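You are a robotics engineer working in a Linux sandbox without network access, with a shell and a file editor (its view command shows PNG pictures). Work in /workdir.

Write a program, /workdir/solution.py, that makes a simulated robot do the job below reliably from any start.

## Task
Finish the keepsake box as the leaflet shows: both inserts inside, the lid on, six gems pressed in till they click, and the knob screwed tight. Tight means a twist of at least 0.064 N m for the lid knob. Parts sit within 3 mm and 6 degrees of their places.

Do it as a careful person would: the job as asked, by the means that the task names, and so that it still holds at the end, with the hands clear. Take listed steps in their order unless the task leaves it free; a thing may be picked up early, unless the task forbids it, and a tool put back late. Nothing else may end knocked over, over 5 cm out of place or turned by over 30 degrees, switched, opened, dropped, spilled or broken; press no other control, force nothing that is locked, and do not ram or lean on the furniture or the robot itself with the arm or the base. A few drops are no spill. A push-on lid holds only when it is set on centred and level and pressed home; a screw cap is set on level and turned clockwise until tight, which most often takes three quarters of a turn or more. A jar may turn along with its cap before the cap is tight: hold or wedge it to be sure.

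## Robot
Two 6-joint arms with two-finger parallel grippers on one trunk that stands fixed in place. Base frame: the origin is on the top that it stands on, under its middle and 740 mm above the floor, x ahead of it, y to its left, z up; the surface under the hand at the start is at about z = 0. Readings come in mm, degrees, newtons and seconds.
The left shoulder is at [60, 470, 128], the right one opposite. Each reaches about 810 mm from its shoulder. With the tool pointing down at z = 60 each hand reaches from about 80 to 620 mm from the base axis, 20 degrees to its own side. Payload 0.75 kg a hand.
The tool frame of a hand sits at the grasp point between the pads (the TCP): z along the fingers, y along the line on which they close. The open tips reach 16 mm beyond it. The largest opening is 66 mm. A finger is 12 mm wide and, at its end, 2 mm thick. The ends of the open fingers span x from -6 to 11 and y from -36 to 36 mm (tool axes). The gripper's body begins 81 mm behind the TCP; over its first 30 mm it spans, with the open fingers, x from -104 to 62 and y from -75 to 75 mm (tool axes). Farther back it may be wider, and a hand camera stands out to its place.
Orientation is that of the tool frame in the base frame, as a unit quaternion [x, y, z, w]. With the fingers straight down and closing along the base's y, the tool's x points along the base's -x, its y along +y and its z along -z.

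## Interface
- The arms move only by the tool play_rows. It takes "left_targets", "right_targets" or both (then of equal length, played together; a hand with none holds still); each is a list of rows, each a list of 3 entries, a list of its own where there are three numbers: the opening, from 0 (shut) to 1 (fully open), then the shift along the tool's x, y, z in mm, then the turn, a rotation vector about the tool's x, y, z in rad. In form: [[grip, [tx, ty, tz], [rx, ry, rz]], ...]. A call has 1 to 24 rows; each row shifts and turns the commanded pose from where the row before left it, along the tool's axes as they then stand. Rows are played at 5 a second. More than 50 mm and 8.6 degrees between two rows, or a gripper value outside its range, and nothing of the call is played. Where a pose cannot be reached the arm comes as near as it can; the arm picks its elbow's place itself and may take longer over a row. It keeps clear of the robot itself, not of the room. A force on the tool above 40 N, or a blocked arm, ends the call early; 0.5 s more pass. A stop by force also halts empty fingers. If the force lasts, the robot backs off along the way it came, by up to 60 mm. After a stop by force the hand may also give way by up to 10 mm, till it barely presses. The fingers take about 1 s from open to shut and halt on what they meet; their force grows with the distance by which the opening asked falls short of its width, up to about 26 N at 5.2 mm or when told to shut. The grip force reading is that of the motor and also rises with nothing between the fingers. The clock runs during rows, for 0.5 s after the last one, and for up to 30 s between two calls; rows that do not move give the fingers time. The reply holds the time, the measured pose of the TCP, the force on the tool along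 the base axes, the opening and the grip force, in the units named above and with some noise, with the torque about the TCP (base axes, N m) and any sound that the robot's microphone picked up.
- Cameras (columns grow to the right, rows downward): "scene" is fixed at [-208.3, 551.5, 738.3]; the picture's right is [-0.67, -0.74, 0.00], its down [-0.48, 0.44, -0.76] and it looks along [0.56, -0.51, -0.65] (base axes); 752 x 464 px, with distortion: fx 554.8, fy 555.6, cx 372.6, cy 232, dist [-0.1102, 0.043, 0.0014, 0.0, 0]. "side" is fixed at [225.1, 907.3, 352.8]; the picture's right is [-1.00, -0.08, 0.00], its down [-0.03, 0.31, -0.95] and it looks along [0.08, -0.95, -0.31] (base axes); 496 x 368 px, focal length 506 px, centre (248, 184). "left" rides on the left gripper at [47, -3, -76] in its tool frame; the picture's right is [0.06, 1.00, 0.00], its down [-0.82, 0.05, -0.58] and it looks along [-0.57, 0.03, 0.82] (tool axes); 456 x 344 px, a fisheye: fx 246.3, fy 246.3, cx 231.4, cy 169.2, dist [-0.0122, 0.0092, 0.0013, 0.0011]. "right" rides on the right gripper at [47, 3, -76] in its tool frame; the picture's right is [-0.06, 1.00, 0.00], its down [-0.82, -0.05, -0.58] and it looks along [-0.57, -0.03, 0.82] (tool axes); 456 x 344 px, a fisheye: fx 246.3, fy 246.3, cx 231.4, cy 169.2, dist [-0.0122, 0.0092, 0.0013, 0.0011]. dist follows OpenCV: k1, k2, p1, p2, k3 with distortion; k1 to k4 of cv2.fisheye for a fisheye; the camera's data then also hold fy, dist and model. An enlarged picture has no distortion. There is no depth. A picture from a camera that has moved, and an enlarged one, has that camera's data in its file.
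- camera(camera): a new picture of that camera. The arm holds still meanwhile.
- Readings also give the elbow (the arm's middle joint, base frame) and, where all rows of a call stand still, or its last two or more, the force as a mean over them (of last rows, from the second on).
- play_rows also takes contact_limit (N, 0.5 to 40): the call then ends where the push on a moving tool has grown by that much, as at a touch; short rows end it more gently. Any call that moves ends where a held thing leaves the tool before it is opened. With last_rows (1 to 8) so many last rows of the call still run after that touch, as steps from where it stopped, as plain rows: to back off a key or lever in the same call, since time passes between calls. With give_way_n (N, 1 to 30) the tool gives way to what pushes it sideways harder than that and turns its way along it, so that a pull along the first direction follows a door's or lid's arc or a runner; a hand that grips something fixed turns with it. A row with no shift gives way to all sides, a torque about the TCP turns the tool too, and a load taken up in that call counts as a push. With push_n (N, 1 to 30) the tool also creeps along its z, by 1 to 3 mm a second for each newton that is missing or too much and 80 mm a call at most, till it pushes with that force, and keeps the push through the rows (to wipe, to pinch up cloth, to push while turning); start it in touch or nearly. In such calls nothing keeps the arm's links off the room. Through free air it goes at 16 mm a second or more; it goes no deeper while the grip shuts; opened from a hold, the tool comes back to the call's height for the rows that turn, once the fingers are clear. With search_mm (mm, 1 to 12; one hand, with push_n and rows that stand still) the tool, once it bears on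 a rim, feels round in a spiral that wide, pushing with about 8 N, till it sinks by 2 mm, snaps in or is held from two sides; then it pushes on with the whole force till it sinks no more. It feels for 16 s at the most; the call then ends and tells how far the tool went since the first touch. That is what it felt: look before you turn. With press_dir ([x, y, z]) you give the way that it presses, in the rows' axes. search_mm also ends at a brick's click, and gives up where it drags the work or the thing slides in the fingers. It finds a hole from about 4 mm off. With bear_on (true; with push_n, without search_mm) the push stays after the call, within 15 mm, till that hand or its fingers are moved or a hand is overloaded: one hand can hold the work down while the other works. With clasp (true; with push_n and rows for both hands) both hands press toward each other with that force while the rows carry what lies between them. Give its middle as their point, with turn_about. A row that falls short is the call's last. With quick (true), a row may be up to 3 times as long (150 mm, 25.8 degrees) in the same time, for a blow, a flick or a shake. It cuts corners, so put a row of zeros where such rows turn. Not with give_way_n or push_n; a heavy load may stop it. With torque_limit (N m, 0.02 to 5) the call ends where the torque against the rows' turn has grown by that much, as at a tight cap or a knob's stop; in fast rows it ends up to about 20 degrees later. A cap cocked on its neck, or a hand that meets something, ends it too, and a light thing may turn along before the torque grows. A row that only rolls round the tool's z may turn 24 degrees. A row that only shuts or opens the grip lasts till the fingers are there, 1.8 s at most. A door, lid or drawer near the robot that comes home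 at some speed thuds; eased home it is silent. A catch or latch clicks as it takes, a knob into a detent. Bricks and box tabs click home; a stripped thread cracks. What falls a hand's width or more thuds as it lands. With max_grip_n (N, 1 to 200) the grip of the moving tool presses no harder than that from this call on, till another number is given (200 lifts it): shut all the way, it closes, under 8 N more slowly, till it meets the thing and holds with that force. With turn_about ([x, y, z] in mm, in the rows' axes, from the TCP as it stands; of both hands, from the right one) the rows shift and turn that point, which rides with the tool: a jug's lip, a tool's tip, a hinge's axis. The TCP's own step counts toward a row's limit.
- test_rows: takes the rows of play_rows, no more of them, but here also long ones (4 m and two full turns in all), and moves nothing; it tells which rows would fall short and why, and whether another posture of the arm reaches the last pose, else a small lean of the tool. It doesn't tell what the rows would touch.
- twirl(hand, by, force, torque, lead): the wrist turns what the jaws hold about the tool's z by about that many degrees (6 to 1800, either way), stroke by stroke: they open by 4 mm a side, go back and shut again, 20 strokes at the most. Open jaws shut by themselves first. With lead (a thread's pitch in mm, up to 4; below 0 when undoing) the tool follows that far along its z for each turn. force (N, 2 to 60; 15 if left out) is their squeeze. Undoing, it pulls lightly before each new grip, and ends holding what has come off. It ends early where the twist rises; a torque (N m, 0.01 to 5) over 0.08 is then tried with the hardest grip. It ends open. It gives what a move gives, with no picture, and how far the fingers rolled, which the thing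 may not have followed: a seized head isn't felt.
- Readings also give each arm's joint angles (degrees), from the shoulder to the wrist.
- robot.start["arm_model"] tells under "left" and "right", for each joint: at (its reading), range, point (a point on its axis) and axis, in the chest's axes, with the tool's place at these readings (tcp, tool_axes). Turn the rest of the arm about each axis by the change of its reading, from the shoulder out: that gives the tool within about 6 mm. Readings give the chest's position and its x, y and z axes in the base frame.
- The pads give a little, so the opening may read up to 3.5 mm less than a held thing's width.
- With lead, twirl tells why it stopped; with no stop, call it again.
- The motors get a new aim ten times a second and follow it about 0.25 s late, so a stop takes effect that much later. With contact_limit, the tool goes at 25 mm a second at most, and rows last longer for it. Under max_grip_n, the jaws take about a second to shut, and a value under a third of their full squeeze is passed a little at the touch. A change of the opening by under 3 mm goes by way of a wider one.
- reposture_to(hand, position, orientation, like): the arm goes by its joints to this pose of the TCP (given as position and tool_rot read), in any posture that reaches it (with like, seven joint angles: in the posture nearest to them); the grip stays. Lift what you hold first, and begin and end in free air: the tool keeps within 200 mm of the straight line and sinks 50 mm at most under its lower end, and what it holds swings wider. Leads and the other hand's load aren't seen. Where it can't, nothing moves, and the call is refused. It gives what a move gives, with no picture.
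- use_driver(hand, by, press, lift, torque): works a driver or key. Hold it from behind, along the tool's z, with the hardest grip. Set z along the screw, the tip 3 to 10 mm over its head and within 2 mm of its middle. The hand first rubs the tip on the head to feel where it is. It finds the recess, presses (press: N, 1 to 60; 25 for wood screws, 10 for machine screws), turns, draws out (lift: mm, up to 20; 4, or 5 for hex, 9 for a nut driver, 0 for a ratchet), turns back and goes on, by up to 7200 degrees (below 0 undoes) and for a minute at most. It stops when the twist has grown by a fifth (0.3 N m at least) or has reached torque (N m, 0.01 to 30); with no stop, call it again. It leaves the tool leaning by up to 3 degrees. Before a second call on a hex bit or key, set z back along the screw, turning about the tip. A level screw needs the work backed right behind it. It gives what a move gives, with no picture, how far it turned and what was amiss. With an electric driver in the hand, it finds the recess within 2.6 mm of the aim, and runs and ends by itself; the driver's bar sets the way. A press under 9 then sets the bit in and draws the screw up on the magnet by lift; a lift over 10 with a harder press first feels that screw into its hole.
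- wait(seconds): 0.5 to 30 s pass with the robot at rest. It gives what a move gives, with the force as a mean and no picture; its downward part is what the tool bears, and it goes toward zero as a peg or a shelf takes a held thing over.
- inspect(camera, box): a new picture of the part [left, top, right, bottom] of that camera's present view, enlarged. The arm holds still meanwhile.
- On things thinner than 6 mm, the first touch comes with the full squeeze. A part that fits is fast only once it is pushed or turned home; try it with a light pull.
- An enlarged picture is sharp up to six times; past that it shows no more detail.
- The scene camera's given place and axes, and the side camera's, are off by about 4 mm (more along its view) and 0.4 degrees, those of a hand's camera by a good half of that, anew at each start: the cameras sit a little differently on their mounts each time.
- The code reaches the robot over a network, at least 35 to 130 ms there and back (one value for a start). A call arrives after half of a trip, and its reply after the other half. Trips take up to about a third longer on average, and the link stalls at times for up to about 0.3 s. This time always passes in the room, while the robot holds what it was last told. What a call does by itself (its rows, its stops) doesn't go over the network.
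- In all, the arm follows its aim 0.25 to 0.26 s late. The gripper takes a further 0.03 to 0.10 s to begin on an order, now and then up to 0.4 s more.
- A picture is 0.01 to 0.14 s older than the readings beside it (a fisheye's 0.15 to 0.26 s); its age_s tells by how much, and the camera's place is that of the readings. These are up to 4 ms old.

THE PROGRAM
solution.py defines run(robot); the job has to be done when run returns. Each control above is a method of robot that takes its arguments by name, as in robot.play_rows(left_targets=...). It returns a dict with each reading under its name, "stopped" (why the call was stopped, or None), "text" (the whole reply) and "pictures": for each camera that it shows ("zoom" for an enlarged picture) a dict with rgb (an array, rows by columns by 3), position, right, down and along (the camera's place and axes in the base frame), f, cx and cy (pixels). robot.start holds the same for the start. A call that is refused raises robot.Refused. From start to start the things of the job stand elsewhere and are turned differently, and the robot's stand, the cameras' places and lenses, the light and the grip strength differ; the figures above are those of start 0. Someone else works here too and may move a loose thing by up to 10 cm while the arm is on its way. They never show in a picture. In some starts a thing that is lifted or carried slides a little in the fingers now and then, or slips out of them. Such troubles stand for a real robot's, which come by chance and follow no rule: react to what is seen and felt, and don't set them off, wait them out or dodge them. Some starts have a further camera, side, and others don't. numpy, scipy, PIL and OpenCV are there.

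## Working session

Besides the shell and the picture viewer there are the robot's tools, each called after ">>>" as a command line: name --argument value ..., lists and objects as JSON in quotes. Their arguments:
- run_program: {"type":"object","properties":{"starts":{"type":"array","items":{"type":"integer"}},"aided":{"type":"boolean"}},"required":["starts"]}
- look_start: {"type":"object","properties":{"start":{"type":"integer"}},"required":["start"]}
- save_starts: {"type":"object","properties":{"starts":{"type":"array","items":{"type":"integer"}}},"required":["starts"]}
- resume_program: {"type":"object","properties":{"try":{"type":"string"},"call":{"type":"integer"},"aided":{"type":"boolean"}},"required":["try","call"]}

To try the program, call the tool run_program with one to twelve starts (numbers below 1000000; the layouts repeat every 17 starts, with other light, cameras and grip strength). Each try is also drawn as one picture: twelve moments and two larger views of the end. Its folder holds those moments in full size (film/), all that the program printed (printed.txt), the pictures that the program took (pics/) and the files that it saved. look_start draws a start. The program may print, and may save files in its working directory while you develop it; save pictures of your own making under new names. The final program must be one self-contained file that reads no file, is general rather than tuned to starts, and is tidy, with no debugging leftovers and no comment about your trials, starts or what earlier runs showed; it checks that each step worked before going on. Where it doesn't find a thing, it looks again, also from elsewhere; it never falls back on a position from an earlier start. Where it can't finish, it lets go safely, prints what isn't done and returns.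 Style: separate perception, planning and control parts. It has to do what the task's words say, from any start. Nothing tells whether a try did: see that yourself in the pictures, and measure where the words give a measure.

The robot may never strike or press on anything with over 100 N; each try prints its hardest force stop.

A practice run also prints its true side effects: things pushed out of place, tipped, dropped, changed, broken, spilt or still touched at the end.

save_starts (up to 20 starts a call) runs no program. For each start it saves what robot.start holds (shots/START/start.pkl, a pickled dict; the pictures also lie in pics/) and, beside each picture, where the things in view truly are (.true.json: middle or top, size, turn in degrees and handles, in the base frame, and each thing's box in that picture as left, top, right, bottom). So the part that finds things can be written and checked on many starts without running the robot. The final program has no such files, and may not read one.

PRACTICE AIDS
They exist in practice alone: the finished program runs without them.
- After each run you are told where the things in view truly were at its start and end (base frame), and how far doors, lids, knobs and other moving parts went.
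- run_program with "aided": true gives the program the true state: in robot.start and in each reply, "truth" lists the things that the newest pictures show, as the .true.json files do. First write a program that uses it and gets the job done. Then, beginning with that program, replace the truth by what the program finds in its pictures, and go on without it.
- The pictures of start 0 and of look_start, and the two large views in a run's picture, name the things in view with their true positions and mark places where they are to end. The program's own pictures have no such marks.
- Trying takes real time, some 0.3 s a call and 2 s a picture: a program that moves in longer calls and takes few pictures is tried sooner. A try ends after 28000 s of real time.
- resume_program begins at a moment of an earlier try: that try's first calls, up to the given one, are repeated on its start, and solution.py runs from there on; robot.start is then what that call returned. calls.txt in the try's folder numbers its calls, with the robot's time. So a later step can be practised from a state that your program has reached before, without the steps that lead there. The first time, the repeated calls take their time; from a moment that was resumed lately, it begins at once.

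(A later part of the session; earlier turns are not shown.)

View /workdir/v/a.png

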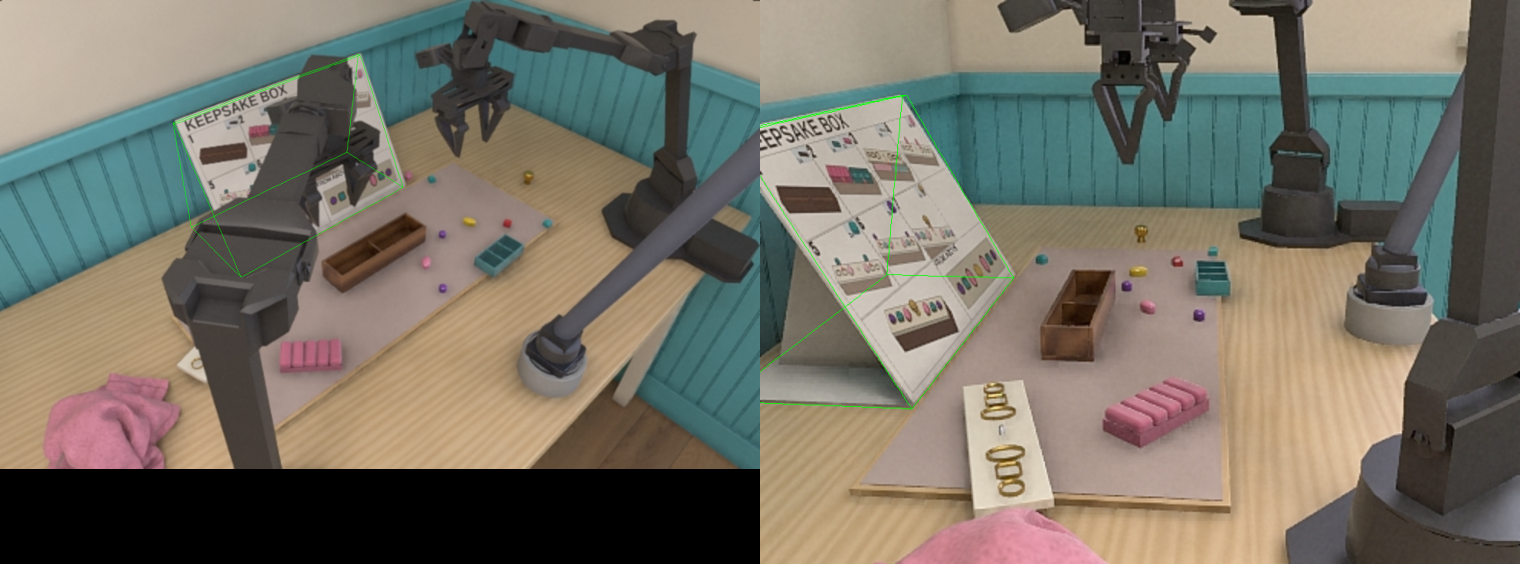

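```bash
cd /workdir; wc -l src/*; cat mk.sh; cat sub.py
```

```text
    67 src/a_geom.py
    91 src/b_kin.py
   242 src/d_view.py
   273 src/e_parts.py
    71 src/f_calib.py
   109 src/g_find.py
   290 src/h_scene.py
   358 src/k_plan.py
   230 src/m_arm.py
   360 src/p_job.py
  2091 total
#!/bin/bash
# mk.sh [extra.py] : development build with the recorder
cd /workdir; cat src/[a-y]_*.py $1 rec.py > solution.py; python3 -m py_compile solution.py
def sub(f,a,b):
    f='/workdir/src/'+f+'.py';s=open(f).read();assert s.count(a)==1,(f,a,s.count(a));open(f,'w').write(s.replace(a,b))
```

```bash
cd /workdir; cat src/p_job.py
```

```text
# ======================================================================================
# Control: looking, carrying and fitting
# ======================================================================================

KNOB_GRIP, KNOB_BEARING, KNOB_TWIST, KNOB_ROLL = 26.0, 12.0, 0.09, 160.0


def refit(thing, views, spread, screens=(), axes=np.eye(3)):
    """Updates a thing's pose from new views; it is a setback if the thing isn't there."""
    fit = (fit_outline if thing.kind.small else fit_long)(views, thing.shape, thing.place, spread, screens, axes)
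    note("fit", thing.kind.name, fit.support, fit.weakest, fit.count, d6(fit.place, thing.place))
    if fit.support < thing.kind.least:
        raise Setback(f"the {thing.kind.name} isn't where it was")
    thing.place = fit.place
    return fit


class Worker:
    """Both arms and what they can do. One works at a time while the other is parked."""

    def __init__(self, robot):
        self.arms = [Arm(robot, "left"), Arm(robot, "right")]
        self.scene, self.surveys = Scene(), 0

    def park(self, arm):
        if not arm.parked:
            arm.move(*route(arm, park_pose(arm.side), self.scene.screens()))
            arm.parked = True

    def go(self, arm, tool, opening=None):
        self.park(self.arms[arm is self.arms[0]])
        arm.parked = False
        if opening is not None:
            arm.opening = opening
        arm.move(*route(arm, tool, self.scene.screens(arm.load and arm.load.part)))

    def survey(self):
        """Looks over the whole table with both hands and finds everything anew."""
        views, self.surveys = [], self.surveys + 1
        for arm in self.arms:
            own = []
            for tool in survey_poses(arm.side, self.surveys - 1):
                if strain(arm, tool) is not None:
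                    self.go(arm, tool, FULL_OPENING)
                    own.append(arm.look())
            if self.scene.work is None:
                calibrate_mount(arm.model, own)
            views += own
        self.scene.take_in(views)

    def examine(self, part):
        """Finds how a loose part lies: from above and, as a small one may be upside down, from the side."""
        screens = self.scene.screens(part) + self.scene.ground()[1:]
        arm, tool = top_vantage(self.arms, part, screens)
        self.go(arm, tool, FULL_OPENING)
        fits = self.scene.guesses(part, arm.look(part.points))
        scores, sides = np.array([fit.support for fit in fits]), []
        note("examine", part.kind.name, arm.side, scores, np.array([tilt_of(fit.place) for fit in fits]))
        if scores.max() < part.kind.least_clear:
            raise Setback(f"what was taken for the {part.kind.name} is something else, or lies upside down")
        scores[0] += 0.03
        while len(fits) > 1 and len(sides) < 3 and np.diff(np.sort(scores))[-1] < (0.15 if sides else 0.3):
            part.place = fits[np.argmax(scores)].place
            vantage = side_vantage(self.arms, part, screens, sides)
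            if vantage is None:
                break
            self.go(*vantage, FULL_OPENING)
            sides.append(vantage[0].look(part.points))
            scores += [side_support(part.kind, fit, sides[-1], screens) for fit in fits]
            note("side", vantage[0].side, scores)
        part.place = fits[np.argmax(scores)].place
        note("lies", part.middle, tilt_of(part.place), yaw_of(part.place))

    def pick(self, part, arm, grasp):
        """Takes a part, checks the fingers' opening, lifts it and sees how it sits in them."""
        doubt, rims = [depth_leeway(part.kind), *[leeway(part.place)] * 2], self.scene.rims()
        self.go(arm, above(arm, part.place @ grasp.hold, 45), grasp.opening)
        views = [arm.look(part.points)]
        refit(part, views, [4, 4, *doubt, 3], rims)
        arm.poise(part.place @ grasp.hold, 20, 2.0)
        views.append(arm.look(part.points))
        refit(part, views, [1.5, 1.5, *doubt, 2], rims)
        arm.poise(part.place @ grasp.hold, 20, 1.1)
        arm.lower(part.place @ grasp.hold, free=True)
        note("lowered", d6(arm.tool, part.place @ grasp.hold))
        origin = arm.tool
        arm.grip(0, max_grip_n=200)
        note("gripped", arm.width, grasp.width)
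        if not -4.5 < arm.width - grasp.width < 3:
            arm.grip(grasp.opening)
            raise Setback(f"the fingers missed the {part.kind.name}")
        arm.load = Load(part, grasp, inverse(part.place) @ origin, origin, arm.width)
        arm.rise(40)
        self.see_hold(arm, arm.look(part.points))

    def see_hold(self, arm, view):
        """Sees how the load sits in the fingers, in which it may have slid or swung."""
        load = arm.load
        refit(load.part, [view], [2, 1, depth_leeway(load.part.kind), 1, 3, 1.5], axes=arm.tool)
        load.hold = inverse(load.part.place) @ arm.tool
        note("hold", d6(inverse(load.hold), inverse(load.grasp.hold)), arm.width)

    def set_down(self, arm, tool):
        """Lowers the load till it stands, with the tool at about this pose, and lets go."""
        self.go(arm, above(arm, tool, 30))
        arm.poise(tool, 18, 3.0)
        arm.lower(shift(0, 0, -3) @ tool)
        note("set down", d6(arm.tool, tool))
        arm.grip(arm.load.grasp.opening)
        arm.rise(45)

    def drag(self, part):
        """Draws a part that no hand can take away from what is in the way."""
        arm, touch, way = plan_drag(self.arms, part, self.scene, self.scene.screens(part))
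        note("DRAG", part.kind.name, arm.side, way, touch[:3, 3])
        self.go(arm, above(arm, touch, 30), 3)
        arm.poise(touch, 18, 2.0)
        arm.lower(shift(0, 0, -5) @ touch)
        arm.draw(way, 5)
        note("drawn", d6(arm.tool, touch))
        arm.rise(45)
        part.place = shift(*(0.6 * way)) @ part.place

    def recover(self):
        """After a setback: a load goes back to where it came from, and the hands rise clear."""
        for arm in self.arms:
            if not arm.parked:
                arm.rise(max(100 - arm.tool[2, 3], 5))
                if arm.load:
                    self.set_down(arm, arm.load.origin)

    def withdraw(self):
        """Lets go of any load and parks both hands."""
        for _ in range(3):
            try:
                self.recover()
                for arm in self.arms:
                    self.park(arm)
                return
            except Setback as setback:
                print(f"Clearing the hands: {setback}.")

    def install(self, step):
        """Fetches a part, by stopovers if it lies badly or far off, and sets it in its seat."""
        scene = self.scene
        parts = [part for part in scene.loose if part.kind is step.kind]
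        if not parts:
            raise Setback(f"no loose {step.kind.name} is in sight")
        goal = scene.work.place @ step.seat
        part = min(parts, key=lambda part: (scene.mishaps(part), np.linalg.norm((part.place - goal)[:2, 3])))
        for _ in range(8):
            scene.awkward.append((part.kind, part.middle))
            self.examine(part)
            situation = self.arms, part, step, scene, scene.screens(part)
            plan = plan_fitting(*situation) or plan_shifting(*situation)
            if plan is None:
                self.drag(part)
                continue
            note("PLAN", step.label, plan.arm.side, plan.grasp.yaw, plan.grasp.lean, plan.final, plan.cost, plan.place[:3, 3], tilt_of(plan.place))
            seat = inverse(scene.work.place) @ plan.place
            views = [self.see_box(plan)] if plan.final and not part.kind.small else []
            self.pick(part, plan.arm, plan.grasp)
            scene.awkward.pop()
            if plan.final:
                return self.set_in(plan.arm, step, seat, views)
            self.set_down(plan.arm, plan.place @ plan.arm.load.hold)
        raise Setback(f"the {part.kind.name} won't lie so that it can be fitted")

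    def entry(self, arm, step, seat, sunk=0.0):
        """The tool's pose at which its load has gone so far into its seat."""
        return self.scene.work.place @ shift(0, 0, step.entry - sunk) @ seat @ arm.load.hold

    def around(self, seat):
        return apply(self.scene.work.place @ shift(*seat[:3, 3]), [(x, y, 0) for x in (-32, 32) for y in (-20, 20)])

    def see_box(self, plan):
        """Looks at the box with the hand that will bring a large part, which would hide much of it."""
        arm, box = plan.arm, self.scene.work
        self.scene.level_work()
        self.go(arm, box_vantage(arm, plan.place @ plan.grasp.hold, box), FULL_OPENING)
        view = arm.look(box.points)
        if refit(box, [view], FAR_LOOK).weakest < 0.25:
            raise Setback("the box isn't where it was")
        return view

    def see_work(self, arm, seat, views, spread):
        """Adds a view past the load to the others and updates the work's pose from them."""
        part, work = arm.load.part, self.scene.work
        view = arm.look(np.vstack([self.around(seat) if part.kind.small else work.points, part.points]))
        self.see_hold(arm, view)
        view.screens.append(part.screen)
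        refit(work, views + [view], spread, self.scene.fitted_screens())

    def align(self, arm, step, seat, views):
        """Brings the load over its seat, looks at both, and lowers it till the two just meet."""
        if views:
            self.go(arm, above(arm, self.entry(arm, step, seat), 20))
        else:
            self.scene.level_work()
            self.go(arm, above(arm, self.entry(arm, step, seat), 30))
            self.see_work(arm, seat, [], FAR_LOOK)
        arm.poise(self.entry(arm, step, seat), 16, 1.5)
        self.see_work(arm, seat, views, NEAR_LOOK)
        arm.poise(self.entry(arm, step, seat), 16, 0.7)
        arm.lower(self.entry(arm, step, seat))
        note("entry", d6(arm.tool, self.entry(arm, step, seat)))

    def sink(self, arm, home):
        """Lowers the load toward a pose. If it stays on a rim, it feels round for the way in."""
        if arm.lower(shift(0, 0, -2) @ home) - 2 > 3.4:
            note("down", d6(arm.tool, home))
            arm.feel_in(10)
        note("sunk", d6(arm.tool, home))
        if (arm.tool - home)[2, 3] > 4.2:
            raise Setback(f"the {arm.load.part.kind.name} doesn't go in")

    def set_in(self, arm, step, seat, views):
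        """Lowers the load into its seat as far as the fingers allow, and lets go. views: earlier ones of the work."""
        name = step.kind.name
        if name.endswith("insert"):
            self.set_in_insert(arm, step, seat, views)
        else:
            self.align(arm, step, seat, views)
            home = self.entry(arm, step, seat, step.depth)
            if step.gem:
                arm.lower(shift(0, 0, -2) @ home)
                note("down", d6(arm.tool, home))
            elif name == "lid":
                self.sink(arm, home)
                arm.press([10, 20])
            else:
                self.sink(arm, home)
                arm.screw(KNOB_ROLL, KNOB_BEARING, KNOB_TWIST)
        arm.grip(arm.width + 8)
        arm.rise(40)

    def set_in_insert(self, arm, step, seat, views):
        """An insert goes in over the low divider, well clear of the end wall, and then slides up to that wall."""
        inward, outward = (shift(mm * np.sign(seat[0, 3]), 0, 0) @ seat for mm in (-4, 3))
        self.align(arm, step, inward, views)
        self.sink(arm, self.entry(arm, step, inward, 6))
        arm.slide(self.entry(arm, step, outward, 8))
        arm.lower(self.entry(arm, step, outward, step.depth), free=True)
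        note("down", d6(arm.tool, self.entry(arm, step, outward, step.depth)))

    def sits(self, step):
        """Sees from above and at a slant whether a part is in its seat."""
        scene, views = self.scene, []
        scene.level_work()
        part = Thing(step.kind, scene.work.place @ step.seat)
        for arm, tool in seat_vantages(self.arms, part, scene.work, scene.screens()):
            self.go(arm, tool, FULL_OPENING)
            views.append(arm.look(self.around(step.seat) if step.kind.small else scene.work.points))
        return scene.seated(step, views)

    def reach_onto(self, step, hold, opening, roll=None):
        """Poises a hand over a part that is in its seat; returns the arm and the tool's pose for the hold."""
        scene, work = self.scene, self.scene.work
        scene.level_work()
        others = [scene.leaflet.screen] + scene.fitted_screens()
        arm, tool = plan_touch(self.arms, work.place @ step.seat, hold, others, roll)
        hold = inverse(work.place) @ tool
        self.go(arm, above(arm, tool, 35), opening)
        cover = [(step.kind.hull, work.place @ step.seat)] + scene.fitted_screens()
        refit(work, [arm.look(self.around(step.seat))], FAR_LOOK, cover)
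        arm.poise(work.place @ hold, 20, 1.1)
        return arm, work.place @ hold

    @property
    def clicks(self):
        return sum(arm.clicks for arm in self.arms)

    def press_gem(self, step):
        """Presses on a gem with the shut fingertips, harder and harder till it clicks."""
        clicks = self.clicks
        arm, touch = self.reach_onto(step, shift(0, 0, step.kind.high[2]) @ FINGERTIPS_DOWN, 3)
        arm.lower(shift(0, 0, -3) @ touch)
        arm.press([6, 12, 20, 28], lambda: self.clicks > clicks)
        note("tip press", d6(arm.tool, touch), self.clicks - clicks)
        arm.rise(35)

    def tighten(self, step):
        """Screws the knob down, with a new grip for each stroke, till it withstands the twist."""
        grasp = Grasp(step.kind, 0, 0, higher=2.5)
        for _ in range(6):
            arm, tool = self.reach_onto(step, grasp.hold, grasp.opening, -KNOB_ROLL)
            arm.lower(tool, free=True)
            note("at knob", d6(arm.tool, tool))
            arm.grip(0, max_grip_n=KNOB_GRIP)
            gripped = abs(arm.width - grasp.width) < 4
            note("gripped", arm.width, grasp.width)
            tight = gripped and arm.screw(KNOB_ROLL, KNOB_BEARING, KNOB_TWIST)
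            note("stroke", arm.q[5], tight, d6(arm.tool, tool)[:3], arm.width)
            arm.grip(grasp.opening)
            arm.rise(40)
            if tight:
                return
            if not gripped:
                raise Setback("the fingers missed the knob")
        raise Setback("the knob doesn't get tight")


# ======================================================================================
# The job
# ======================================================================================

ATTEMPTS = 7


def carry_out(worker, step, again=False):
    """Does one step, or sees to it again; after a setback it looks round and tries anew. Tells whether it is done."""
    scene, clicks = worker.scene, worker.clicks
    if again:
        scene.fitted.remove(step)
    for attempt in range(ATTEMPTS):
        try:
            if attempt or scene.work is None:
                worker.recover()
                worker.survey()
            if not ((attempt or again) and worker.sits(step)):
                again = False
                worker.install(step)
                if worker.clicks <= clicks and not worker.sits(step):
                    raise Setback(f"the {step.kind.name} isn't in its seat")
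            if step.gem and worker.clicks <= clicks:
                worker.press_gem(step)
                if worker.clicks <= clicks and not again:
                    raise Setback("the gem doesn't click")
            if step.kind.name == "knob":
                worker.tighten(step)
            scene.add(step)
            return True
        except Setback as setback:
            print(f"Fitting {step.label}: {setback}.")
            note("SETBACK", step.label, setback)
    return False


def mend_gems(worker):
    """If a gem was heard to pop out, goes over them all till as many have clicked as were fitted."""
    gems = [step for step in worker.scene.fitted if step.gem]
    for step in gems:
        if worker.clicks < len(gems):
            carry_out(worker, step, again=True)


def run(robot):
    worker = Worker(robot)
    for step in STEPS:
        if not carry_out(worker, step) and not step.kind.small:
            break
        if step in STEPS[-2:]:
            mend_gems(worker)
    worker.withdraw()
    undone = [step.label for step in STEPS if step not in worker.scene.fitted]
    if worker.clicks < sum(step.gem for step in worker.scene.fitted):
        undone.append("a gem that popped out again")
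    print("Not done: " + ", ".join(undone) + "." if undone else "The keepsake box is finished.")
```

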